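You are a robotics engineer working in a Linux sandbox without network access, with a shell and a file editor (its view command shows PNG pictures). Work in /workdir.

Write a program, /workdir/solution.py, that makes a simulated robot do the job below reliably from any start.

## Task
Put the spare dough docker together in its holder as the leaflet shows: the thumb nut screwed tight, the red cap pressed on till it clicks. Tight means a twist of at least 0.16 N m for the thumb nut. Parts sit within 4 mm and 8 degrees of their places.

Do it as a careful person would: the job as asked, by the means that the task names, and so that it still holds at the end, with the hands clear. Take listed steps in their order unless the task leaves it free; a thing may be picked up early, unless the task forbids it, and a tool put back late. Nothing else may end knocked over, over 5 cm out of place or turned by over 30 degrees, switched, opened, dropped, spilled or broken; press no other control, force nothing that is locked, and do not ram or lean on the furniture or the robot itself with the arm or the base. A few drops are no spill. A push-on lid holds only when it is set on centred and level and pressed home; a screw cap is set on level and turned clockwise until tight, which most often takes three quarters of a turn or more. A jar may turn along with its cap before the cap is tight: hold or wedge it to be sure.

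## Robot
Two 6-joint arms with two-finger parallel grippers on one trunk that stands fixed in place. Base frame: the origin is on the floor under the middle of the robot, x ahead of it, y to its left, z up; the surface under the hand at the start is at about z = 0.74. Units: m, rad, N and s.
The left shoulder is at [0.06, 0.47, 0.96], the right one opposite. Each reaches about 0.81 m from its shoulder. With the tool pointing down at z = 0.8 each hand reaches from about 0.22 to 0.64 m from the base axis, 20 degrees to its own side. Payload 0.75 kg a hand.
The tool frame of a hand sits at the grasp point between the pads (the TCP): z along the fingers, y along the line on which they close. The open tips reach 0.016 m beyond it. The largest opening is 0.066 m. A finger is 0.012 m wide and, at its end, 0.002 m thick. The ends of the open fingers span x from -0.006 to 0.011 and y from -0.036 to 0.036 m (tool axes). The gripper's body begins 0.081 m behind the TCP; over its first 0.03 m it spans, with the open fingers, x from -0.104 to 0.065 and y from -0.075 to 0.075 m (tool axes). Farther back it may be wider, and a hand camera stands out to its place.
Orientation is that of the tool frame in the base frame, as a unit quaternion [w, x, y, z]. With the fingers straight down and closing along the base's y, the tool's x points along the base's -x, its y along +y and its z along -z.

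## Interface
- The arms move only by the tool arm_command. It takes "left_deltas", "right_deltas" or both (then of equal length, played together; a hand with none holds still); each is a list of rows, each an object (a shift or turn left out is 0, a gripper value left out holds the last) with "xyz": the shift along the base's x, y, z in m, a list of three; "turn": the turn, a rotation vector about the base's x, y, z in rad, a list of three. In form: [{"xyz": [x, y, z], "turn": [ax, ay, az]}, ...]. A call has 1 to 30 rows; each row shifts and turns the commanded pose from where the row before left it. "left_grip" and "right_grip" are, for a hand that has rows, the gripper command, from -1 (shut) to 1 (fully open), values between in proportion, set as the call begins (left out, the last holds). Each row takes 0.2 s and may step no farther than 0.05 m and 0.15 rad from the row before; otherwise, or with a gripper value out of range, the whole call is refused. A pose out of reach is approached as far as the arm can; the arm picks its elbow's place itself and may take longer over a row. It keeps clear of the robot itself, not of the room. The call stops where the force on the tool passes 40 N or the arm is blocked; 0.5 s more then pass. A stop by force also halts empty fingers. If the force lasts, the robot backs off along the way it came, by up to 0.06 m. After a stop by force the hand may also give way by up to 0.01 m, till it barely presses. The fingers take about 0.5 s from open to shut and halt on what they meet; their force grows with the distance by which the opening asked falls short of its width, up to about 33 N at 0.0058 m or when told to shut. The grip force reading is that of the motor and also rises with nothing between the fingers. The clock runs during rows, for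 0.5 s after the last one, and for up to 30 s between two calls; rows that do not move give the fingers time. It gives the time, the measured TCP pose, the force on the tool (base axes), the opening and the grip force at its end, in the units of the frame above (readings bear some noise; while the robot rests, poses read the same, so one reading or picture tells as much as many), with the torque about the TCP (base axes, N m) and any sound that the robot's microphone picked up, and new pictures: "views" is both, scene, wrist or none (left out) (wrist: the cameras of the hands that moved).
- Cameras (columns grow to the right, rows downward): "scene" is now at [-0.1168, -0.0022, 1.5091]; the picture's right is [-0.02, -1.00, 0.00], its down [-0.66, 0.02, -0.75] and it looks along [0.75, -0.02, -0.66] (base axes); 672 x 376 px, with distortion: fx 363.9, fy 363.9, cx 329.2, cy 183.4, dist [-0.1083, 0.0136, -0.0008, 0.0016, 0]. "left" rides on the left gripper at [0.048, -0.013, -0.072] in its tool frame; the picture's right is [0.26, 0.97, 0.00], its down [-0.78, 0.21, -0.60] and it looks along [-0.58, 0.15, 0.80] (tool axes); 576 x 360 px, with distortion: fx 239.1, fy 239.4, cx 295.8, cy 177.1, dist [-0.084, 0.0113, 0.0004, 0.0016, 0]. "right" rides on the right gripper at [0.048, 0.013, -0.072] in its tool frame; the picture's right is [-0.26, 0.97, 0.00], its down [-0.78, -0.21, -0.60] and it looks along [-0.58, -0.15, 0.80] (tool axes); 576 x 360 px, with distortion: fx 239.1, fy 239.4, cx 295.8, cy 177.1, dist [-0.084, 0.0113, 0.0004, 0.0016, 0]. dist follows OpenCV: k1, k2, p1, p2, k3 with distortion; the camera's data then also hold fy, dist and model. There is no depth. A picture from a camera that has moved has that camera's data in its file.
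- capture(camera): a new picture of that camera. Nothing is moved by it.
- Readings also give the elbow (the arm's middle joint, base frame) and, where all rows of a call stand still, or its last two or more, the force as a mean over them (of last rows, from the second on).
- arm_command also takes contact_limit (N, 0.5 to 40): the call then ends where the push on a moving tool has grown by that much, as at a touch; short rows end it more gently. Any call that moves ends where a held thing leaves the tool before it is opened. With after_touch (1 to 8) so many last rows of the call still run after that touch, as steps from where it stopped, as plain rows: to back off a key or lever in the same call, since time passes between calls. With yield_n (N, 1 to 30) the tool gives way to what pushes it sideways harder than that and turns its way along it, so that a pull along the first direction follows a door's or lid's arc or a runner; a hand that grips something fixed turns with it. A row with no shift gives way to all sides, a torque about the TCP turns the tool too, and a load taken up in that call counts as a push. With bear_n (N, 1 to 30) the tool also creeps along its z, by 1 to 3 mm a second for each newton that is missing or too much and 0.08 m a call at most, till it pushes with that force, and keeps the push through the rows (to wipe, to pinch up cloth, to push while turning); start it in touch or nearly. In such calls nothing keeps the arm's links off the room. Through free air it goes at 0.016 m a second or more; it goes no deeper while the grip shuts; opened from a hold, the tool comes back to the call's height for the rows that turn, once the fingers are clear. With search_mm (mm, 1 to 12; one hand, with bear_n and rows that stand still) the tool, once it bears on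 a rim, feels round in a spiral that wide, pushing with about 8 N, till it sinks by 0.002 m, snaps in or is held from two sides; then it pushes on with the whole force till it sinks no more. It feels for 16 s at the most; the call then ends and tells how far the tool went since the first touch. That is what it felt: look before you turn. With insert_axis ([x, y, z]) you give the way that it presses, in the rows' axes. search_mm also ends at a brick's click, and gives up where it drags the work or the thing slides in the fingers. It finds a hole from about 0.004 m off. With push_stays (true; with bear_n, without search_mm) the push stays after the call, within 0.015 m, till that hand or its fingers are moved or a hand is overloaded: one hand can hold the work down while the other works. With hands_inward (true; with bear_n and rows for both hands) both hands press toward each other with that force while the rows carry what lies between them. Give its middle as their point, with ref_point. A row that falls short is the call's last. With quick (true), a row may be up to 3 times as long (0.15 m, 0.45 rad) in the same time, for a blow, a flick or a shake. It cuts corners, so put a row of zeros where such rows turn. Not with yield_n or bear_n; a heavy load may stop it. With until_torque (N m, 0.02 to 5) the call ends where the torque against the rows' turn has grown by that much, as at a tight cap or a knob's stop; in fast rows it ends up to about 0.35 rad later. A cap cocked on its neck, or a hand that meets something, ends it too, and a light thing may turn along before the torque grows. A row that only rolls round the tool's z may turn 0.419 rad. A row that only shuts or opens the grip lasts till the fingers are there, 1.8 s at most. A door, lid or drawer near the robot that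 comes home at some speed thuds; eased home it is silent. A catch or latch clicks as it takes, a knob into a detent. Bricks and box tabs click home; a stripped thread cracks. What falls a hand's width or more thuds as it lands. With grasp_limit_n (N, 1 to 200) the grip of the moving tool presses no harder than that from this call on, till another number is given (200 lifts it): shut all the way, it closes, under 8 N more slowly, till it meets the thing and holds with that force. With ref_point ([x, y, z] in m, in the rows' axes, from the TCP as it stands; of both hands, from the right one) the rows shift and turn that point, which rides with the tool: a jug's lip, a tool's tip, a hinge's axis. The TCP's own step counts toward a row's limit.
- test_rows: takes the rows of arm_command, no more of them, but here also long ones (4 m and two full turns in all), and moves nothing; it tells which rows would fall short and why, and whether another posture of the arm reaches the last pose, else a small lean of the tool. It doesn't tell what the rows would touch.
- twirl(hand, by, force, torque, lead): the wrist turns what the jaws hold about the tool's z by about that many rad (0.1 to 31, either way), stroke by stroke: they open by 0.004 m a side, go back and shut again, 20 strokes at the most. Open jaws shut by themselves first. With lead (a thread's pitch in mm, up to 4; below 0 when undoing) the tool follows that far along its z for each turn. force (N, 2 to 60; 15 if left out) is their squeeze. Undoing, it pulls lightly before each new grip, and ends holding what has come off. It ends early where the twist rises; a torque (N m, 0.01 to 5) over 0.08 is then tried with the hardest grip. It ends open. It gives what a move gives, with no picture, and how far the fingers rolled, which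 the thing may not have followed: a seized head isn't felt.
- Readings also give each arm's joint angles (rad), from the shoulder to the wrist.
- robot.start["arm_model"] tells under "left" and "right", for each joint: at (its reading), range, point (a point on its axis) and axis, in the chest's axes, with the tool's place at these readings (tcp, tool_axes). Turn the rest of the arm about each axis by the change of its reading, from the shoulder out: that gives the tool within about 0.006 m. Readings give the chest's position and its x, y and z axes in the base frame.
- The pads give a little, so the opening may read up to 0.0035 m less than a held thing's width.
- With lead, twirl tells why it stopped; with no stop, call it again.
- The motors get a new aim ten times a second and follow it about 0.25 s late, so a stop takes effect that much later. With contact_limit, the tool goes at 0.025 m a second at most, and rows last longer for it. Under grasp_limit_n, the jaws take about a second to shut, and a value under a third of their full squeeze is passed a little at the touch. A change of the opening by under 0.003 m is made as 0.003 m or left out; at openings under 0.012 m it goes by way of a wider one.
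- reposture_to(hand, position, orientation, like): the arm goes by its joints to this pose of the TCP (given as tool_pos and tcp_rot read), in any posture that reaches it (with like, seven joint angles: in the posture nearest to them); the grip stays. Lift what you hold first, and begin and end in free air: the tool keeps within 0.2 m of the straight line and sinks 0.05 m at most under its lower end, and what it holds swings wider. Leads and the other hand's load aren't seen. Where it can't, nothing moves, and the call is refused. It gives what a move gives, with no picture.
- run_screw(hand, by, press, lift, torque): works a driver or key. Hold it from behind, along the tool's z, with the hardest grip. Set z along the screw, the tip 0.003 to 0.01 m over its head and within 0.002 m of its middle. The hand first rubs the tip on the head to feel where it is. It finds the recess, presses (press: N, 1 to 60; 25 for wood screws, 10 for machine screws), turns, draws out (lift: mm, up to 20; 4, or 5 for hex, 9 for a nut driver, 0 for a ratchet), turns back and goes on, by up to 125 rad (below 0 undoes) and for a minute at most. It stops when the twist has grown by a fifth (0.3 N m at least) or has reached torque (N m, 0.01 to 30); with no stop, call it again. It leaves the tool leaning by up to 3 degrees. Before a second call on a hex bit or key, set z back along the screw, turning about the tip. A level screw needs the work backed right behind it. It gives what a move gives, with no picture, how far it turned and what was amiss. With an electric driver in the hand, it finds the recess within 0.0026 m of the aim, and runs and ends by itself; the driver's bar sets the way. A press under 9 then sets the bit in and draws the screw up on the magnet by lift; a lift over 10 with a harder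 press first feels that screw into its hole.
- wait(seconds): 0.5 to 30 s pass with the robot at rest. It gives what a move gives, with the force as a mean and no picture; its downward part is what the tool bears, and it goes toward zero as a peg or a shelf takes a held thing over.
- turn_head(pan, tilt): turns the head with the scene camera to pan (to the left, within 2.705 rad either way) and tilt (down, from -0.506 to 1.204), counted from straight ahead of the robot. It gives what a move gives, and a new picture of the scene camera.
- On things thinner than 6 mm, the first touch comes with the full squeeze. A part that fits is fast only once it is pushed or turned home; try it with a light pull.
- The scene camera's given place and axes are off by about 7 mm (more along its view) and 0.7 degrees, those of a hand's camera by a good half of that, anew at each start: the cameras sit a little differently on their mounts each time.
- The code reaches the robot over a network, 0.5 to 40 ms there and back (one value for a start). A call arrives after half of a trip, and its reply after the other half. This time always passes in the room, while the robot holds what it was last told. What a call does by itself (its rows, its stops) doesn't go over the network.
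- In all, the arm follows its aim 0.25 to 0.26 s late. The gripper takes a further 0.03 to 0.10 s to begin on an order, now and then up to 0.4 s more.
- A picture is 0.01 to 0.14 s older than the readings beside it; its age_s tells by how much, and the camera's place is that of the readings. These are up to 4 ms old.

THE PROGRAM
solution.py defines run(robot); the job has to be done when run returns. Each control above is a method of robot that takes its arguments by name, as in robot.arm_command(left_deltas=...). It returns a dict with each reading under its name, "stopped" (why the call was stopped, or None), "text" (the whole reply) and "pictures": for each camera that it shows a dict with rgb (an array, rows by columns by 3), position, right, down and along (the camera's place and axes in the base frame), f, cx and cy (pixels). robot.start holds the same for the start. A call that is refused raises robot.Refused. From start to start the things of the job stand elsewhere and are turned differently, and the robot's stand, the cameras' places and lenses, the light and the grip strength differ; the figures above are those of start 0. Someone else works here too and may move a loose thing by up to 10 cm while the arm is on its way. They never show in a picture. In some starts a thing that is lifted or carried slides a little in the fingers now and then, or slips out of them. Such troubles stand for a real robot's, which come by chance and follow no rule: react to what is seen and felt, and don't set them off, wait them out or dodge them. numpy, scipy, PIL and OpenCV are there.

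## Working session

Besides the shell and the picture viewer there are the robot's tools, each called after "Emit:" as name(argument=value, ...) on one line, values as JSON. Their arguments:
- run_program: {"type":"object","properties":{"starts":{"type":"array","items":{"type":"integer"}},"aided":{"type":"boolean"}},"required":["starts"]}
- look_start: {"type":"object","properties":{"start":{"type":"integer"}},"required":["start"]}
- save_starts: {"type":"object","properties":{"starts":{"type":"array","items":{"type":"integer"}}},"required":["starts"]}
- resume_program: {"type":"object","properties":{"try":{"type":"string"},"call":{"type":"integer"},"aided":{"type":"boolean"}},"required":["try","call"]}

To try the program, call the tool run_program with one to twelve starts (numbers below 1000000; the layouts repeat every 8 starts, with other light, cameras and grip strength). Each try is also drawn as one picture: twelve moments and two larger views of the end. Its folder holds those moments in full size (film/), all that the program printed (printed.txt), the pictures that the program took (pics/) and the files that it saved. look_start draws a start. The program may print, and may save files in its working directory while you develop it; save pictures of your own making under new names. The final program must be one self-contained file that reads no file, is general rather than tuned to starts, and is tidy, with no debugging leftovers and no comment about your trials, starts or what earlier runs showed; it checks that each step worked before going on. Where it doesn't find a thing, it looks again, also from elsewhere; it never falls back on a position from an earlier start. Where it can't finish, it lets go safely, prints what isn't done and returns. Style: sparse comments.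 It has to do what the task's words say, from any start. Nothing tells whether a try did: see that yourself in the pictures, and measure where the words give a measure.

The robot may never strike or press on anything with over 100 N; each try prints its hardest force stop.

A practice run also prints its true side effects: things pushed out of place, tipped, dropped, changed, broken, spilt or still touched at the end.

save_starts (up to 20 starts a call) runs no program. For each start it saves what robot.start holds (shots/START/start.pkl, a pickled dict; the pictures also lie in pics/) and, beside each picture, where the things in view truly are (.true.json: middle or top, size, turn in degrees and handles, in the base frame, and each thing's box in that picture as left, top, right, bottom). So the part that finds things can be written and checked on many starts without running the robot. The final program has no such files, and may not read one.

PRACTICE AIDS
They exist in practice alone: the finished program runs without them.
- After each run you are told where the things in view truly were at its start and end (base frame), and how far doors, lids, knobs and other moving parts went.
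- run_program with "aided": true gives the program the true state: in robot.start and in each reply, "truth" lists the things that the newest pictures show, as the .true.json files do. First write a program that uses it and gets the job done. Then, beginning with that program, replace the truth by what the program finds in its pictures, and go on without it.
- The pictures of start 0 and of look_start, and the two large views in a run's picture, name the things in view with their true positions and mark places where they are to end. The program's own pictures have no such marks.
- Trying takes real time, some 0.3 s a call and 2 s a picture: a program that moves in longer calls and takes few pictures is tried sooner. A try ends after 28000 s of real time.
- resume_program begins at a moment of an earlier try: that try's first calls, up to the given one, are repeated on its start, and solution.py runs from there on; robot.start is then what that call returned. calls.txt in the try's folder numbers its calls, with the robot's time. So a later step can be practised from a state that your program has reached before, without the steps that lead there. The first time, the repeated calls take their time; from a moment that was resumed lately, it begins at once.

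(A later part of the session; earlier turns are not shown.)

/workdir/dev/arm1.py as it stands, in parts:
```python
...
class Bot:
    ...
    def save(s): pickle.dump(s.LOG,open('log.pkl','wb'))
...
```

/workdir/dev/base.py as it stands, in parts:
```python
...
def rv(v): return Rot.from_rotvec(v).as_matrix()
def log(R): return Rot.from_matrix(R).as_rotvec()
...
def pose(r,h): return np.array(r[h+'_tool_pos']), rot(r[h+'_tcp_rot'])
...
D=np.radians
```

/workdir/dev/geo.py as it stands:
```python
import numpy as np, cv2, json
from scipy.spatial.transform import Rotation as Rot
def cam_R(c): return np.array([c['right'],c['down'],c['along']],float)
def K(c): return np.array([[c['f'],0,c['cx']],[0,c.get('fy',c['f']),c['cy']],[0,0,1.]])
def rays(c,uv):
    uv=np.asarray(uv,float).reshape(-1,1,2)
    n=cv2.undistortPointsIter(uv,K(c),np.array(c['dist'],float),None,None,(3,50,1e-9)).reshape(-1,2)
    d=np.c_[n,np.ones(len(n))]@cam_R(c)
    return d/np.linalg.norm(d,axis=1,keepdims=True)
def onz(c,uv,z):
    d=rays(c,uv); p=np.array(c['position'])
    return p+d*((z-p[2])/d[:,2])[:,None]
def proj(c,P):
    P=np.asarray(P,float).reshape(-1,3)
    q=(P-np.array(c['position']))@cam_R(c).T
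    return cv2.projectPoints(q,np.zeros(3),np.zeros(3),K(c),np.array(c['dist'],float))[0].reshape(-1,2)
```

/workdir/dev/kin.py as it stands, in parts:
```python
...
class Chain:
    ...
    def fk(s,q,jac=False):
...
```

```bash
cd /workdir; cat runs/007_start8/printed.txt | sed 's/  */ /g'
```

```text
0 2.0 [ 0.3 21.2 -9.9 -1.6 13.5 3.5] -1.7
0 4.0 [ 2.3 21.2 -8. -1.9 12.4 5.2] -1.7
0 6.0 [ 3.3 21.3 -7.8 -3.7 12.6 5.6] -2.7
0 8.0 [ 5.6 22. 42.5 -1.5 -21.5 0.5] -2.4
0 6.0 [ 5.6 21.6 44.3 -0.5 -22.6 -1.3] -0.4
0 4.0 [ 5.2 21.4 42.1 3. -19.7 -4.8] 1.2
0 2.0 [ 4.8 21.1 -7.9 3.1 13.6 2.2] 2.8
0 0.0 [ 1.9 20.2 -4.3 3. 10.7 2.2] 1.9
0 -2.0 [ 0. 21. -8.1 2.9 12.3 -1.7] 2.0
0 -4.0 [-2.3 21.3 8.4 3.2 3.8 -3.6] 1.7
0 -6.0 [-2.7 21.3 6.4 1.2 3.8 -1.5] 3.3
0 -8.0 [-5.6 21.4 6.4 1.1 3.7 -1.6] 2.4
0 -6.0 [-5.6 21.1 11. 0.9 1.4 -1.6] 0.4
0 -4.0 [-5.8 21.5 21.5 -0.8 -3.2 0.6] -1.8
0 -2.0 [-3.7 21.2 25.2 -1.7 -5.5 3.5] -1.7
0 0.0 [ -1.4 20.7 34.8 -3.5 -10.7 0.4] -1.4
0 2.0 [ 1.6 20.2 28.8 -3.8 -7.3 0.4] -0.4
1 6.0 [ 1.6 20. 23.8 -0.9 -7.1 0.5] 14.0
1 12.0 [ 1.5 19.9 37.5 3. -12.4 0.4] 7.9
1 18.0 [ 1.3 19.8 37.5 2.9 -12.5 0.4] 1.8
1 24.0 [ 1.6 24.7 26.9 -0.8 -5.5 0.4] 0.7
1 30.0 [ 1.7 33.4 20.4 1.3 -0.4 0.5] 3.4
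1 24.0 [ 1.7 36.8 6. 1.3 6.6 -1.4] 12.8
1 18.0 [ 1.5 39.2 -14.6 1.3 21. -1.4] 21.2
1 12.0 [ 1.7 39.3 -16.9 1.2 20.4 -1.6] 27.3
1 6.0 [ 1.5 39.6 -28.7 1.2 29.5 -1.6] 33.6
1 0.0 [ 1.3 40.6 1.2 1. 8.3 2.5] 40.6
1 -6.0 [ 0.6 39.3 -4.9 3.3 10.4 -1.6] 45.3
1 -12.0 [ 0.2 37.1 -8. 5.2 13.4 -4.6] 49.1
1 -18.0 [-0. 22.7 10.7 -0.9 -0.8 2.3] 40.7
1 -24.0 [ -0.1 22.1 -18.2 1. 20.8 0.2] 46.1
1 -30.0 [ -0.1 21.6 -12.9 1.1 17.1 -1.6] 51.6
1 -36.0 [-0.2 7.2 4.1 1.3 3.4 -3.4] 43.2
1 -30.0 [-0.1 4.3 13.2 1.2 1.5 -3.6] 34.3
1 -24.0 [ -0.8 3.2 -17.6 4.8 22.2 -4.7] 27.2
1 -18.0 [-1. 4.2 6.3 5.2 1.7 -4.8] 22.2
1 -12.0 [-0.9 3.6 8.8 1.5 3.4 -4.8] 15.6
1 -6.0 [-0.8 8.7 3.8 1.4 6.4 -4.7] 14.7
1 0.0 [ -1.4 9.4 23.6 3.1 -10. -4.9] 9.4
2 5.0 [-0.9 17.7 11. 3.4 1.6 -4.7] 6.0
2 10.0 [-1.1 17.4 17.8 3.3 3.6 -4.6] 7.8
2 15.0 [-1. 17.9 18. 3.3 1.5 -4.8] 3.0
2 20.0 [-1.2 17.8 22.9 3.2 3.4 -4.8] 2.9
2 25.0 [-1.3 17.5 26.8 3.2 6.5 -4.9] 1.8
2 20.0 [-1.1 21.5 8.4 3.4 13.6 -4.7] -11.6
2 15.0 [-1.2 24.2 -1.3 3.2 20.6 -4.7] -16.3
2 10.0 [-1.1 24.7 -1.1 3.4 15.5 -6.5] -11.1
2 5.0 [-1.4 24.8 0.9 -1.9 10.4 3.2] -4.1
2 0.0 [ -1.2 26.8 -23.6 -1.8 26.5 3.4] -23.6
2 -5.0 [ -1.3 27.6 -20.4 -2. 20.2 3.2] -15.4
2 -10.0 [ -1.3 28.8 -11.5 -1.6 6.5 3.5] -1.5
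2 -15.0 [ -1.3 28.7 -28.6 -1.7 19.5 3.5] -13.6
2 -20.0 [-1.1 28.5 -9.7 -0.7 3.5 3.4] 10.3
2 -25.0 [ -0.2 28.3 -28.7 -3.7 12.7 5.4] -3.7
2 -20.0 [ 0.7 28.6 -2.6 -5.5 -3.3 5.6] 17.4
2 -15.0 [ 0.6 28.4 2.4 5.2 -0.2 -4.8] 17.4
2 -10.0 [ 0.8 28.3 6.1 5.4 -5.6 -6.6] 16.1
2 -5.0 [ 0.5 27.1 -21.5 -0.8 19.4 3.3] -16.5
2 0.0 [ 0.7 28.3 -0.8 -1.6 5.6 3.6] -0.8
2 5.0 [ 0.7 27.7 0.8 -1.6 5.3 3.6] -4.2
4 4.0 [ 0.8 27.7 0.9 -1.6 5.6 3.4] 1.6
4 8.0 [ 0.8 27.1 8.8 -1.9 8.9 5.3] 0.9
4 12.0 [ 0.5 28.2 23.2 -1.6 3.6 3.4] -8.4
4 16.0 [ 0.5 27.2 25.7 -3.6 3.6 3.5] -12.4
4 12.0 [ 0.6 26.7 14.5 -3.8 10.7 5.2] -1.3
4 8.0 [ 0.7 26.9 1.5 -5.7 17.5 5.5] 9.5
4 4.0 [ 0.9 25.9 -13.1 -5.6 22.5 7.2] 18.5
4 0.0 [ 2. 26.3 1.1 -5.7 8.4 7.5] 8.4
4 -4.0 [ 2.1 26.9 -4.4 -5.8 6.6 7.4] 10.6
4 -8.0 [ 2.2 26.6 -18.6 -5.8 10.6 7.5] 18.6
4 -12.0 [ 2. 26.2 -15. -5.7 8.3 7.5] 20.3
4 -16.0 [ 2.1 26.5 1. -5.6 -3.8 7.5] 12.2
4 -20.0 [ 2. 26.8 11.5 -5.9 -17.4 7.4] 2.6
4 -16.0 [ 1.8 26.7 23.5 3. -24.4 -4.6] -8.4
4 -12.0 [ 0.6 27. 21.7 5.4 -22.2 -6.5] -10.2
4 -8.0 [ 0.4 29.8 -27.1 -1.6 15.5 3.6] 23.5
4 -4.0 [ 0.4 31.4 -17.4 -1.7 10.2 3.5] 14.2
4 0.0 [ 0.5 31. 7.2 -1.7 -2. 3.4] -2.0
[ 0.5 30.1 7.8 -1.7 -1.9 3.4]
[ 0.5 29.9 7.8 -1.7 -1.8 3.4]
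[ 0.6 29.8 7.8 -1.7 -1.7 3.4]
```

```bash
cd /workdir
cat > dev/dcam.py <<'EOF'
import sys; sys.path.insert(0,'dev')
from base import *
from geo import *
from kin import Chain
from PIL import Image
CAL={'left':np.r_[D([1.07,.09,-.26,-3.04,-.13,-1.21]),D([-0.17,-0.14,0.02]),np.array([7.3,-2.7,-5.9])/1e3],'right':np.r_[D([.37,-.25,.24,-.21,-1.13,4.4]),D([0.31,-0.04,0.02]),np.array([-4.4,2.6,11.])/1e3]}
def load(run):
    L=pickle.load(open(run+'/log.pkl','rb')); return L
def cam(st,r,h):
    x=CAL[h]; ch=Chain(st['arm_model'][h],np.array(st['chest position'])); q=np.array(r[h+'_joint angles'])[[0,1,3,4,5,6]]
    c=r['pictures'][h]; p,R=pose(r,h)
    t=R.T@(c['position']-p); Rc=R.T@cam_R(c).T
    a,A=ch.fk(q); b,B=ch.fk(q+x[:6]); p2=p+b-a; R2=B@A.T@R
    Rw=(R2@rv(x[6:9])@Rc).T
    return {**c,'right':Rw[0],'down':Rw[1],'along':Rw[2],'position':p2+R2@(t+x[9:])}
def tile(c,ctr,pts,w=120,hh=80,s=7,gam=.7):
    u=proj(c,[ctr])[0]; x0,y0=int(u[0])-w//2,int(u[1])-hh//2
    im=np.array(Image.fromarray((255*(c['rgb']/255.)**gam).astype('uint8')).crop((x0,y0,x0+w,y0+hh)).resize((w*s,hh*s),Image.BICUBIC))
    for P in (proj(c,pts)-[x0,y0]+.5)*s: cv2.circle(im,(int(P[0]),int(P[1])),1,(255,0,255),-1)
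    return im[::-1,::-1]
def circ(c,r,z,n=36):
    a=np.arange(n)*2*np.pi/n; return np.c_[c[0]+r*np.cos(a),c[1]+r*np.sin(a),np.full(n,z)]
EOF
cat > /tmp/t.py <<'EOF'
from dcam import *
L=load('runs/005_start8'); st=L[0][2]
caps=[r for n,k,r in L if n=='capture' and k['camera']=='left']
def wheel(C,yaw):
    P=[circ(C,.018,.75),circ(C,.018,.74),circ(C,.0045,.75,16)]
    for k in range(12):
        a=D(yaw+30*k); u=np.array([np.cos(a),np.sin(a),0]); v=np.array([-u[1],u[0],0]); c=np.r_[C,.745]
        P.append([c+u*r+v*s*w for r,w in ((.028,.001),(.023,.002),(.018,.003)) for s in(1,-1)])
    return np.vstack(P)
T=[]
for i,C,y in ((14,[.563,.134],-75),(12,[.421,.158],-59),(8,[.421,.05],-72),(13,[.563,.134],-75)):
    c=cam(st,caps[i],'left'); T.append(tile(c,np.r_[C,.745],wheel(np.array(C),y),w=140,hh=90,s=6))
Image.fromarray(np.vstack([np.hstack(T[:2]),np.hstack(T[2:])])).save('/tmp/m.png')
EOF
PYTHONPATH=dev python3 /tmp/t.py
```

```text
Traceback (most recent call last):
  File "/tmp/t.py", line 1, in <module>
    from dcam import *
  File "/workdir/dev/dcam.py", line 2, in <module>
    from base import *
  File "/workdir/dev/base.py", line 1, in <module>
    import numpy as np, cv2, json, pickle, time
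ModuleNotFoundError: No module named 'cv2'
```

View /tmp/m.png

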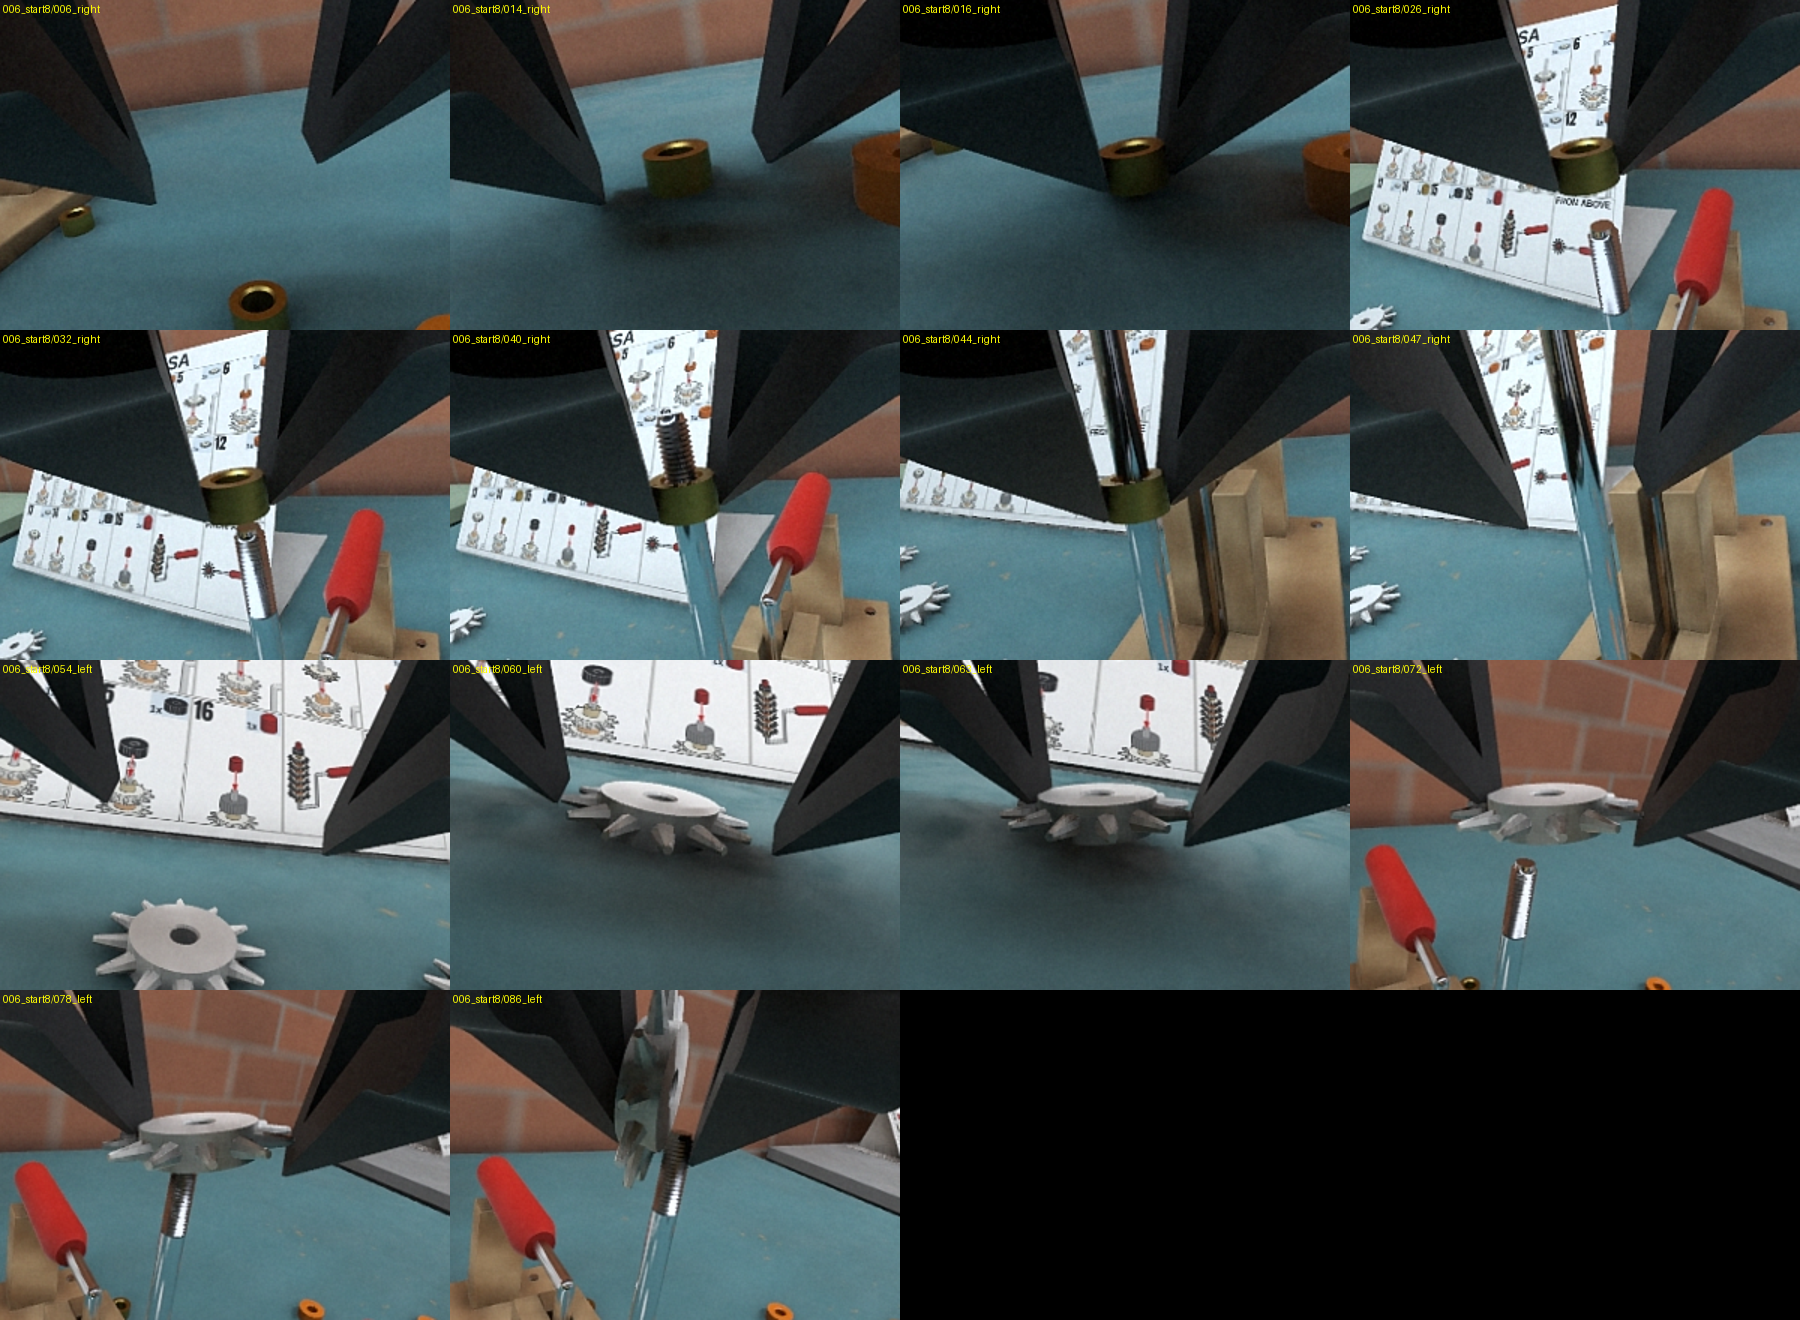

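```bash
cd /workdir; ls; ls dev runs; wc -l dev/*.py; cat dev/base.py dev/arm1.py
```

```text
dev
pics
runs
shots
solution.py
start0
dev:
a1.py
arm0.py
arm1.py
ax1.py
base.py
cal1.py
cal2.py
dcam.py
fing.py
geo.py
kin.py
mont.py

runs:
002_start2
003_start0
004_start0
005_start8
006_start8
007_start8
   22 dev/a1.py
   70 dev/arm0.py
  105 dev/arm1.py
   25 dev/ax1.py
   24 dev/base.py
   67 dev/cal1.py
   33 dev/cal2.py
   22 dev/dcam.py
   24 dev/fing.py
   16 dev/geo.py
   29 dev/kin.py
   17 dev/mont.py
  454 total
import numpy as np, cv2, json, pickle, time
from scipy.spatial.transform import Rotation as Rot
np.set_printoptions(precision=4,suppress=True,linewidth=170)
def rv(v): return Rot.from_rotvec(v).as_matrix()
def log(R): return Rot.from_matrix(R).as_rotvec()
DOWN=np.diag([-1.,1,-1])
def ori(az,tilt,roll=0): return rv([0,0,az])@rv([0,-tilt,0])@DOWN@rv([0,0,roll])
def rot(q): return Rot.from_quat([q[1],q[2],q[3],q[0]]).as_matrix()
def quat(R):
    q=Rot.from_matrix(R).as_quat(); return [float(q[3]),float(q[0]),float(q[1]),float(q[2])]
def pose(r,h): return np.array(r[h+'_tool_pos']), rot(r[h+'_tcp_rot'])
SH={'left':np.array([.06,.47,.96]),'right':np.array([.06,-.47,.96])}
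def radial(h,p): d=np.array(p)-SH[h]; return np.arctan2(d[1],d[0])
def rows(p0,R0,p1,R1,step=0.04,turn=0.13,pad=0):
    dp=np.array(p1)-p0; dr=log(R1@R0.T)
    n=max(1,int(np.ceil(max(np.linalg.norm(dp)/step,np.linalg.norm(dr)/turn))))
    return [{'xyz':(dp/n).tolist(),'turn':(dr/n).tolist()}]*n+[{}]*pad
def brief(r,h):
    p,R=pose(r,h)
    return f"t={r['clock']:.1f} {h} p={p} q={np.degrees(np.array(r[h+'_joint angles'])[[0,1,3,4,5,6]]).round(1)} F={r[h+'_contact_force']} T={r[h+'_ft_torque']} w={r[h+'_grip_width']} gf={r[h+'_grip_force']} st={r['stopped']}"
def extra(r):
    import re
    return [l for l in r['text'].split('\n') if not re.match(r'(clock|left_|right_|chest|head|left joints|right joints)',l)]
D=np.radians
IDX=[0,1,3,4,5,6]
CAL={'left':np.r_[D([1.07,.09,-.26,-3.04,-.13,-1.21]),D([-0.17,-0.14,0.02]),np.array([7.3,-2.7,-5.9])/1e3],'right':np.r_[D([.37,-.25,.24,-.21,-1.13,4.4]),D([0.31,-0.04,0.02]),np.array([-4.4,2.6,11.])/1e3]}
CORNER=np.array([.010,0,.016])
UP=np.array([0,0,1.])
class Arm:
    def __init__(s,bot,h):
        s.bot=bot; s.h=h; st=bot.robot.start
        s.sg=np.array([-1 if h=='left' else 1,1,1,-1 if h=='left' else 1,1,-1 if h=='left' else 1])
        m=st['arm_model'][h]; chest=np.array(st['chest position'])
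        s.at=np.array(m['at'])[IDX]; s.rng=np.array(m['range'])[IDX]
        s.pt=np.array(m['point'])[IDX]+chest; s.ax=np.array(m['axis'])[IDX]; s.ax/=np.linalg.norm(s.ax,axis=1,keepdims=True)
        s.p0=np.array(m['tcp'])+chest; s.R0=Rot.from_matrix(np.array(m['tool_axes']).T).as_matrix()
        s.off=CAL[h][:6]
        s.cp,s.cR=pose(st,h); s.qc=s.q
        s.reset()
    def reset(s): s.lag=np.array([[4,26,14,0,5,0],[-4,0,-3,0,-3,0]])*1e-3   # rows: moving -, moving +
    def fk(s,q,jac=False):
        R=np.eye(3); t=np.zeros(3); A=[];P=[]
        for a,p,d in zip(s.ax,s.pt,np.asarray(q)-s.at):
            A.append(R@a); P.append(R@p+t)
            Rj=rv(a*d); t=t+R@(p-Rj@p); R=R@Rj
        p=R@s.p0+t; Rt=R@s.R0
        if not jac: return p,Rt
        A=np.array(A);P=np.array(P)
        return p,Rt,np.vstack([np.cross(A,p-P).T,A.T])
    def ik(s,p,R,q):
        q=np.array(q,float)
        for i in range(100):
            a,B,J=s.fk(q,True)
            e=np.r_[p-a,0.2*log(R@B.T)]; J=J*np.array([1,1,1,.2,.2,.2])[:,None]
            if np.linalg.norm(e)<1e-5: break
            dq=J.T@np.linalg.solve(J@J.T+1e-5*np.eye(6),e)
            q=np.clip(q+dq/max(1,np.abs(dq).max()/0.3),s.rng[:,0],s.rng[:,1])
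        return q,np.linalg.norm(e)
    def aim(s,P,tilt,at=CORNER,yaw=0):
        az=radial(s.h,P); R=ori(az+yaw,tilt)
        q,e=s.ik(P-R@at,R,[az*s.sg[0],.5,1.4,0,.3,0])
        assert e<1e-3,(P,e)
        return q-s.off
    @property
    def pose(s): return pose(s.bot.r,s.h)
    def true(s,at=CORNER):
        p,R=s.fk(s.q+s.off); return p+R@at
    @property
    def q(s):
        q=np.array(s.bot.r[s.h+'_joint angles'])[IDX]
        p,R=s.pose; a,B,J=s.fk(q,True)
        W=np.array([1/1e-4]*3+[1/8e-4]*3)
        A=np.vstack([J*W[:,None],np.eye(6)/3e-4]); b=np.r_[np.r_[p-a,log(R@B.T)]*W,np.zeros(6)]
        return q+np.linalg.lstsq(A,b,rcond=None)[0]
    def send(s,qs,pad=1,step=.025,**k):
        rws=[]
        for q in qs:
            p,R=s.fk(q); n=int(np.ceil(max(np.linalg.norm(p-s.cp)/step,np.abs(q-s.qc).max()/.08,1e-9)))
            for f in np.arange(1,n+1)/n:
                p,R=s.fk(s.qc+(q-s.qc)*f)
                rws.append({'xyz':(p-s.cp).tolist(),'turn':log(R@s.cR.T).tolist()}); s.cp,s.cR=p,R
            s.qc=q
        if 'grip' in k: k[s.h+'_grip']=k.pop('grip')
        rws+=[{}]*pad
        for i in range(0,len(rws),30): r=s.bot.call('arm_command',**{s.h+'_deltas':rws[i:i+30]},**k)
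        return r
    def posture(s,q):
        p,R=s.fk(q)
        r=s.bot.call('reposture_to',hand=s.h,position=list(map(float,p)),orientation=quat(R),like=[float(x) for x in np.insert(q,2,0)])
        s.cp,s.cR,s.qc=p,R,q
        return r
    def seek(s,qt,n=1,tol=3e-4,**k):
        boost=np.zeros(6)
        for i in range(n):
            q=s.q; d=qt-q; err=s.fk(q)[0]-s.fk(qt)[0]
            if i and np.linalg.norm(err*[1,1,.5])<tol: break
            act=np.abs(d)>np.array([2,3,4,0,10,0])*1e-4; side=(d>0).astype(int); j=np.arange(6)
            qc=np.where(act,qt-s.lag[side,j]+boost*np.sign(d),q-s.lag.mean(0))
            s.send([qc],**k)
            q2=s.q; moved=(q2-q)*np.sign(d); e=q2-qc
            for j in (0,1,2,4):
                if not act[j]: continue
                s.lag[side[j],j]=e[j]
                boost[j]=0 if moved[j]>min(5e-4,abs(d[j])/3) else boost[j]+1e-3
            if s.bot.verbose: print('   seek',i,'dq',(d*1e3).round(1),'res',((q2-qt)*1e3).round(1),'e',(e*1e3).round(0)[[0,1,2,4]],((s.fk(q2)[0]-s.fk(qt)[0])*1e3).round(1))
    def grip(s,w,**k): return s.send([],pad=3,grip=float(np.clip(w/.033-1,-1,1)),**k)
    def show(s,msg=''):
        r=s.bot.r; h=s.h
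        print(f"{msg} #{len(s.bot.LOG)-1} true {(s.true()*1e3).round(1)} e {((s.q-s.qc)*1e3).round(0)} F={r[h+'_contact_force']} T={r[h+'_ft_torque']} w={r[h+'_grip_width']} gf={r[h+'_grip_force']}")
class Bot:
    def __init__(s,robot):
        s.robot=robot; s.r=robot.start; s.LOG=[('start',{},s.r)]; s.verbose=True
        s.arm={h:Arm(s,h) for h in ('left','right')}
    def call(s,name,**k):
        r=getattr(s.robot,name)(**k)
        if name=='capture': r={**s.r,**r}
        s.r=r; s.LOG.append((name,k,r))
        ex=[l for l in extra(r) if not l.startswith('pictures')]
        if ex and name!='capture' or r['stopped']: print('   !',len(s.LOG)-1,name,ex,r['stopped'])
        return r
    def look(s,h): return s.call('capture',camera=h)['pictures'][h]
    def save(s): pickle.dump(s.LOG,open('log.pkl','wb'))
    def truth(s,name,near):
        T=[t for t in s.r['truth'] if t['name']==name]
        if T: return min(T,key=lambda t:np.linalg.norm(np.array(t['centre'][:2])-near[:2]))
def run(robot):
    b=Bot(robot)
    try: work(b)
    finally: b.save()
```

```bash
cd /workdir; cat dev/geo.py dev/kin.py dev/dcam.py dev/cal2.py dev/mont.py; sed -n '/^def work/,$p' runs/006_start8/solution.py; cat /tmp/t.py
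```

```text
import numpy as np, cv2, json
from scipy.spatial.transform import Rotation as Rot
def cam_R(c): return np.array([c['right'],c['down'],c['along']],float)
def K(c): return np.array([[c['f'],0,c['cx']],[0,c.get('fy',c['f']),c['cy']],[0,0,1.]])
def rays(c,uv):
    uv=np.asarray(uv,float).reshape(-1,1,2)
    n=cv2.undistortPointsIter(uv,K(c),np.array(c['dist'],float),None,None,(3,50,1e-9)).reshape(-1,2)
    d=np.c_[n,np.ones(len(n))]@cam_R(c)
    return d/np.linalg.norm(d,axis=1,keepdims=True)
def onz(c,uv,z):
    d=rays(c,uv); p=np.array(c['position'])
    return p+d*((z-p[2])/d[:,2])[:,None]
def proj(c,P):
    P=np.asarray(P,float).reshape(-1,3)
    q=(P-np.array(c['position']))@cam_R(c).T
    return cv2.projectPoints(q,np.zeros(3),np.zeros(3),K(c),np.array(c['dist'],float))[0].reshape(-1,2)
import numpy as np
from scipy.spatial.transform import Rotation as Rot
def rv(v): return Rot.from_rotvec(v).as_matrix()
class Chain:
    def __init__(s,m,chest):
        s.idx=[0,1,3,4,5,6]
        s.at=np.array(m['at'])[s.idx]; s.rng=np.array(m['range'])[s.idx]
        s.pt=np.array(m['point'])[s.idx]+chest; s.ax=np.array(m['axis'])[s.idx]; s.ax/=np.linalg.norm(s.ax,axis=1,keepdims=True)
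        s.p0=np.array(m['tcp'])+chest; s.R0=Rot.from_matrix(np.array(m['tool_axes']).T).as_matrix()
    def fk(s,q,jac=False):
        R=np.eye(3); t=np.zeros(3); A=[];P=[]
        for a,p,d in zip(s.ax,s.pt,np.asarray(q)-s.at):
            A.append(R@a); P.append(R@p+t)
            Rj=rv(a*d); t=t+R@(p-Rj@p); R=R@Rj
        p=R@s.p0+t; Rt=R@s.R0
        if not jac: return p,Rt
        A=np.array(A);P=np.array(P)
        return p,Rt,np.vstack([np.cross(A,p-P).T,A.T]),P
    def ik(s,p,R,q):
        q=np.array(q,float)
        for i in range(100):
            a,B,J,_=s.fk(q,True)
            e=np.r_[p-a,0.2*Rot.from_matrix(R@B.T).as_rotvec()]; J=J*np.array([1,1,1,.2,.2,.2])[:,None]
            if np.linalg.norm(e)<1e-5: break
            dq=J.T@np.linalg.solve(J@J.T+1e-5*np.eye(6),e)
            q=np.clip(q+dq/max(1,np.abs(dq).max()/0.3),s.rng[:,0],s.rng[:,1])
        return q,np.linalg.norm(e)
DOWN=np.diag([-1.,1,-1])
def ori(az,tilt,roll=0): return rv([0,0,az])@rv([0,-tilt,0])@DOWN@rv([0,0,roll])
import sys; sys.path.insert(0,'dev')
from base import *
from geo import *
from kin import Chain
from PIL import Image
CAL={'left':np.r_[D([1.07,.09,-.26,-3.04,-.13,-1.21]),D([-0.17,-0.14,0.02]),np.array([7.3,-2.7,-5.9])/1e3],'right':np.r_[D([.37,-.25,.24,-.21,-1.13,4.4]),D([0.31,-0.04,0.02]),np.array([-4.4,2.6,11.])/1e3]}
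def load(run):
    L=pickle.load(open(run+'/log.pkl','rb')); return L
def cam(st,r,h):
    x=CAL[h]; ch=Chain(st['arm_model'][h],np.array(st['chest position'])); q=np.array(r[h+'_joint angles'])[[0,1,3,4,5,6]]
    c=r['pictures'][h]; p,R=pose(r,h)
    t=R.T@(c['position']-p); Rc=R.T@cam_R(c).T
    a,A=ch.fk(q); b,B=ch.fk(q+x[:6]); p2=p+b-a; R2=B@A.T@R
    Rw=(R2@rv(x[6:9])@Rc).T
    return {**c,'right':Rw[0],'down':Rw[1],'along':Rw[2],'position':p2+R2@(t+x[9:])}
def tile(c,ctr,pts,w=120,hh=80,s=7,gam=.7):
    u=proj(c,[ctr])[0]; x0,y0=int(u[0])-w//2,int(u[1])-hh//2
    im=np.array(Image.fromarray((255*(c['rgb']/255.)**gam).astype('uint8')).crop((x0,y0,x0+w,y0+hh)).resize((w*s,hh*s),Image.BICUBIC))
    for P in (proj(c,pts)-[x0,y0]+.5)*s: cv2.circle(im,(int(P[0]),int(P[1])),1,(255,0,255),-1)
    return im[::-1,::-1]
def circ(c,r,z,n=36):
    a=np.arange(n)*2*np.pi/n; return np.c_[c[0]+r*np.cos(a),c[1]+r*np.sin(a),np.full(n,z)]
import sys; sys.path.insert(0,'dev')
from base import *
from geo import *
from kin import Chain
from scipy.optimize import least_squares
data,P,st=pickle.load(open(sys.argv[1]+'/feat.pkl','rb'))
M=np.array([0,.8,.6,.25,.1,.7]) 
def grav(ch,q):
    p,R,J,Pt=ch.fk(q,True); A=J[3:].T
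    com=[Pt[0],(Pt[1]+Pt[2])/2,(Pt[2]+Pt[3])/2,(Pt[3]+Pt[4])/2,Pt[4],p+R@[-0.01,0,-0.11]]
    return np.array([sum(A[j]@np.cross(com[i]-Pt[j],[0,0,-9.8*M[i]]) for i in range(j,6)) for j in range(6)])
for h in data:
    ch=Chain(st['arm_model'][h],np.array(st['chest position']))
    Ds=[d for d in data[h] if len(d['j'])>=2]
    for d in Ds: d['g']=grav(ch,d['q'])
    def cam(x,d):
        c=d['c']; p,R=pose(d['r'],h)
        t=R.T@(c['position']-p); Rc=R.T@cam_R(c).T
        a,A=ch.fk(d['q']); b,B=ch.fk(d['q']+x[:6]+x[6:12]*d['g'])
        p2=p+b-a+x[18:21]; R2=rv(x[21:24])@B@A.T@R
        Rw=(R2@rv(x[12:15])@Rc).T
        return {**c,'right':Rw[0],'down':Rw[1],'along':Rw[2],'position':p2+R2@(t+x[15:18])}
    for label,sig in (('off+mount',np.r_[[.05]*6,[1e-6]*6,[.007]*3,[.004]*3,[1e-6]*6]),('+flex',np.r_[[.05]*6,[.02]*6,[.007]*3,[.004]*3,[1e-6]*6]),('+base',np.r_[[.05]*6,[.02]*6,[.007]*3,[.004]*3,[.005]*3,[.01]*3])):
        def res(z):
            x=z[:24]*sig; Pp=P.copy(); Pp[:,:2]+=z[24:].reshape(-1,2)*3e-4
            return np.r_[np.concatenate([(proj(cam(x,d),Pp[d['j']])-d['uv']).ravel() for d in Ds])/.4,z]
        s=least_squares(res,np.zeros(24+2*len(P)),loss='soft_l1'); x=s.x[:24]*sig
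        n=sum(2*len(d['j']) for d in Ds)
        print(h,label,n,'rms px',np.sqrt(np.mean(s.fun[:n]**2))*.4,'\n off deg',np.degrees(x[:6]).round(2),'flex deg/Nm',np.degrees(x[6:12]).round(2),'mount',np.degrees(x[12:15]).round(2),(x[15:18]*1e3).round(1),'base',(x[18:21]*1e3).round(1),np.degrees(x[21:]).round(2))
    i=0
    for d in Ds:
        e=s.fun[i:i+2*len(d['j'])].reshape(-1,2)*.4; i+=e.size
        print('   ',len(e),np.degrees(d['q']).round(0),e.mean(0).round(1),e.std(0).round(1),d['g'].round(2))
import sys
from PIL import Image, ImageDraw
import argparse
a=argparse.ArgumentParser(); a.add_argument('files',nargs='+'); a.add_argument('-c',type=int,default=2); a.add_argument('-s',type=float,default=1); a.add_argument('-r',action='store_true'); a.add_argument('-b',default=None); a.add_argument('-o',default='/tmp/m.png')
a=a.parse_args()
ims=[]
for f in a.files:
    im=Image.open(f).convert('RGB')
    if a.b: im=im.crop(tuple(int(x) for x in a.b.split(',')))
    if a.r: im=im.rotate(180)
    im=im.resize((int(im.width*a.s),int(im.height*a.s)),Image.BICUBIC)
    ImageDraw.Draw(im).text((3,3),'/'.join(f.split('/')[-3:]).replace('/pics','').replace('.png',''),fill=(255,255,0))
    ims.append(im)
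W=max(i.width for i in ims);H=max(i.height for i in ims)
m=Image.new('RGB',(W*a.c,H*((len(ims)+a.c-1)//a.c)))
for i,im in enumerate(ims): m.paste(im,((i%a.c)*W,(i//a.c)*H))
m.save(a.o)
def work(b):
    L,R=b.arm['left'],b.arm['right']
    park(L);park(R)
    at=pick(b,R,'brass bush',[.607,-.228],.04); place(b,R,'brass bush',at,.009,.83,.03)
    at=pick(b,L,'spiked wheel',[.6,.237],.066); place(b,L,'spiked wheel',at,.01,.83,.066)
    b.look('scene')
from dcam import *
L=load('runs/005_start8'); st=L[0][2]
caps=[r for n,k,r in L if n=='capture' and k['camera']=='left']
def wheel(C,yaw):
    P=[circ(C,.018,.75),circ(C,.018,.74),circ(C,.0045,.75,16)]
    for k in range(12):
        a=D(yaw+30*k); u=np.array([np.cos(a),np.sin(a),0]); v=np.array([-u[1],u[0],0]); c=np.r_[C,.745]
        P.append([c+u*r+v*s*w for r,w in ((.028,.001),(.023,.002),(.018,.003)) for s in(1,-1)])
    return np.vstack(P)
T=[]
for i,C,y in ((14,[.563,.134],-75),(12,[.421,.158],-59),(8,[.421,.05],-72),(13,[.563,.134],-75)):
    c=cam(st,caps[i],'left'); T.append(tile(c,np.r_[C,.745],wheel(np.array(C),y),w=140,hh=90,s=6))
Image.fromarray(np.vstack([np.hstack(T[:2]),np.hstack(T[2:])])).save('/tmp/m.png')
```

```bash
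cd /workdir; sed -i "1i import sys; sys.path.insert(0,'dev')" /tmp/t.py; python3 /tmp/t.py; sed -n '/^def park/,/^def work/p' runs/006_start8/solution.py; cat shots/8/*scene*.true.json 2>/dev/null | head -c 3000; ls shots/8 shots/8/pics
```

```text
def park(a):
    a.posture(a.aim(np.array([.42,.40*(1 if a.h=='left' else -1),.99]),T45))
def pick(b,a,name,xy,w):
    P=np.r_[xy,.74]
    a.send([a.aim(np.r_[xy,.99],T45)])
    a.reset(); a.seek(a.aim(P+.05*UP,T45),grip=float(w/.033-1)); b.look(a.h)
    t=b.truth(name,P); print(t); P[:2]=t['centre'][:2]
    a.seek(a.aim(P+.02*UP,T45),n=2)
    a.seek(a.aim(P+.008*UP,T45),n=1)
    a.seek(a.aim(P+.001*UP,T45),n=4,tol=6e-4); a.show('down'); b.look(a.h)
    a.grip(0); a.show('shut'); b.look(a.h); t=b.truth(name,P); print(t)
    G=a.true(); R=a.fk(a.q+a.off)[1]; c=np.array(t['centre']) if t else P+.005*UP
    at=CORNER+R.T@(c-G); print('in hand',at*1e3)
    a.send([a.aim(P+.06*UP,T45),a.aim(np.r_[xy,.99],T45)]); a.show('up')
    return at
def place(b,a,name,at,h,zend,w):
    tip=np.array([.535,-.07,.924])
    a.send([a.aim(tip+.06*UP,T45,at)]); a.reset()
    a.seek(a.aim(tip+(.03+h/2)*UP,T45,at),n=2)
    a.seek(a.aim(tip+(.012+h/2)*UP,T45,at),n=3); b.look(a.h); print(b.truth(name,tip), a.true(at))
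    a.seek(a.aim(tip+(.003+h/2)*UP,T45,at),n=4); b.look(a.h); print(b.truth(name,tip), a.true(at))
    for dz in (0,-.003,-.006,-.01,-.015,-.025):
        a.send([a.aim(tip+(dz+h/2)*UP,T45,at)-np.array([0,a.lag[1,1],a.lag[1,2],0,a.lag[0,4],0])+np.eye(6)[0]*(a.qc[0]-a.aim(tip,T45,at)[0])]); a.show(f'dz {dz} part {((a.true(at)-tip)*1e3).round(1)}')
    b.look(a.h); print(b.truth(name,tip), b.truth('docker frame',tip))
    if a.true(at)[2]<tip[2]-.01:
        for z in np.arange(.88,zend,-.02):
            a.seek(a.aim(np.r_[tip[:2],z],T45,at),step=.008); a.show(f'z {z:.3f} part {((a.true(at)-tip)*1e3).round(1)}')
        b.look(a.h); print(b.truth(name,tip), b.truth('docker frame',tip))
        a.grip(w); b.look(a.h); print(b.truth(name,tip), b.truth('docker frame',tip))
    else: raise SystemExit
    P=a.true(); u=np.r_[P[:2]-SH[a.h][:2],0]; u/=np.linalg.norm(u)
    a.send([a.aim(P-.04*u+.03*UP,T45),a.aim(np.r_[(P-.05*u)[:2],.99],T45)])
    a.send([a.aim(np.array([.42,.40*(1 if a.h=='left' else -1),.99]),T45)])
def work(b):
shots/8:
pics
start.pkl

shots/8/pics:
000_left.json
000_left.png
000_left.true.json
000_right.json
000_right.png
000_right.true.json
000_scene.json
000_scene.png
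000_scene.true.json
```

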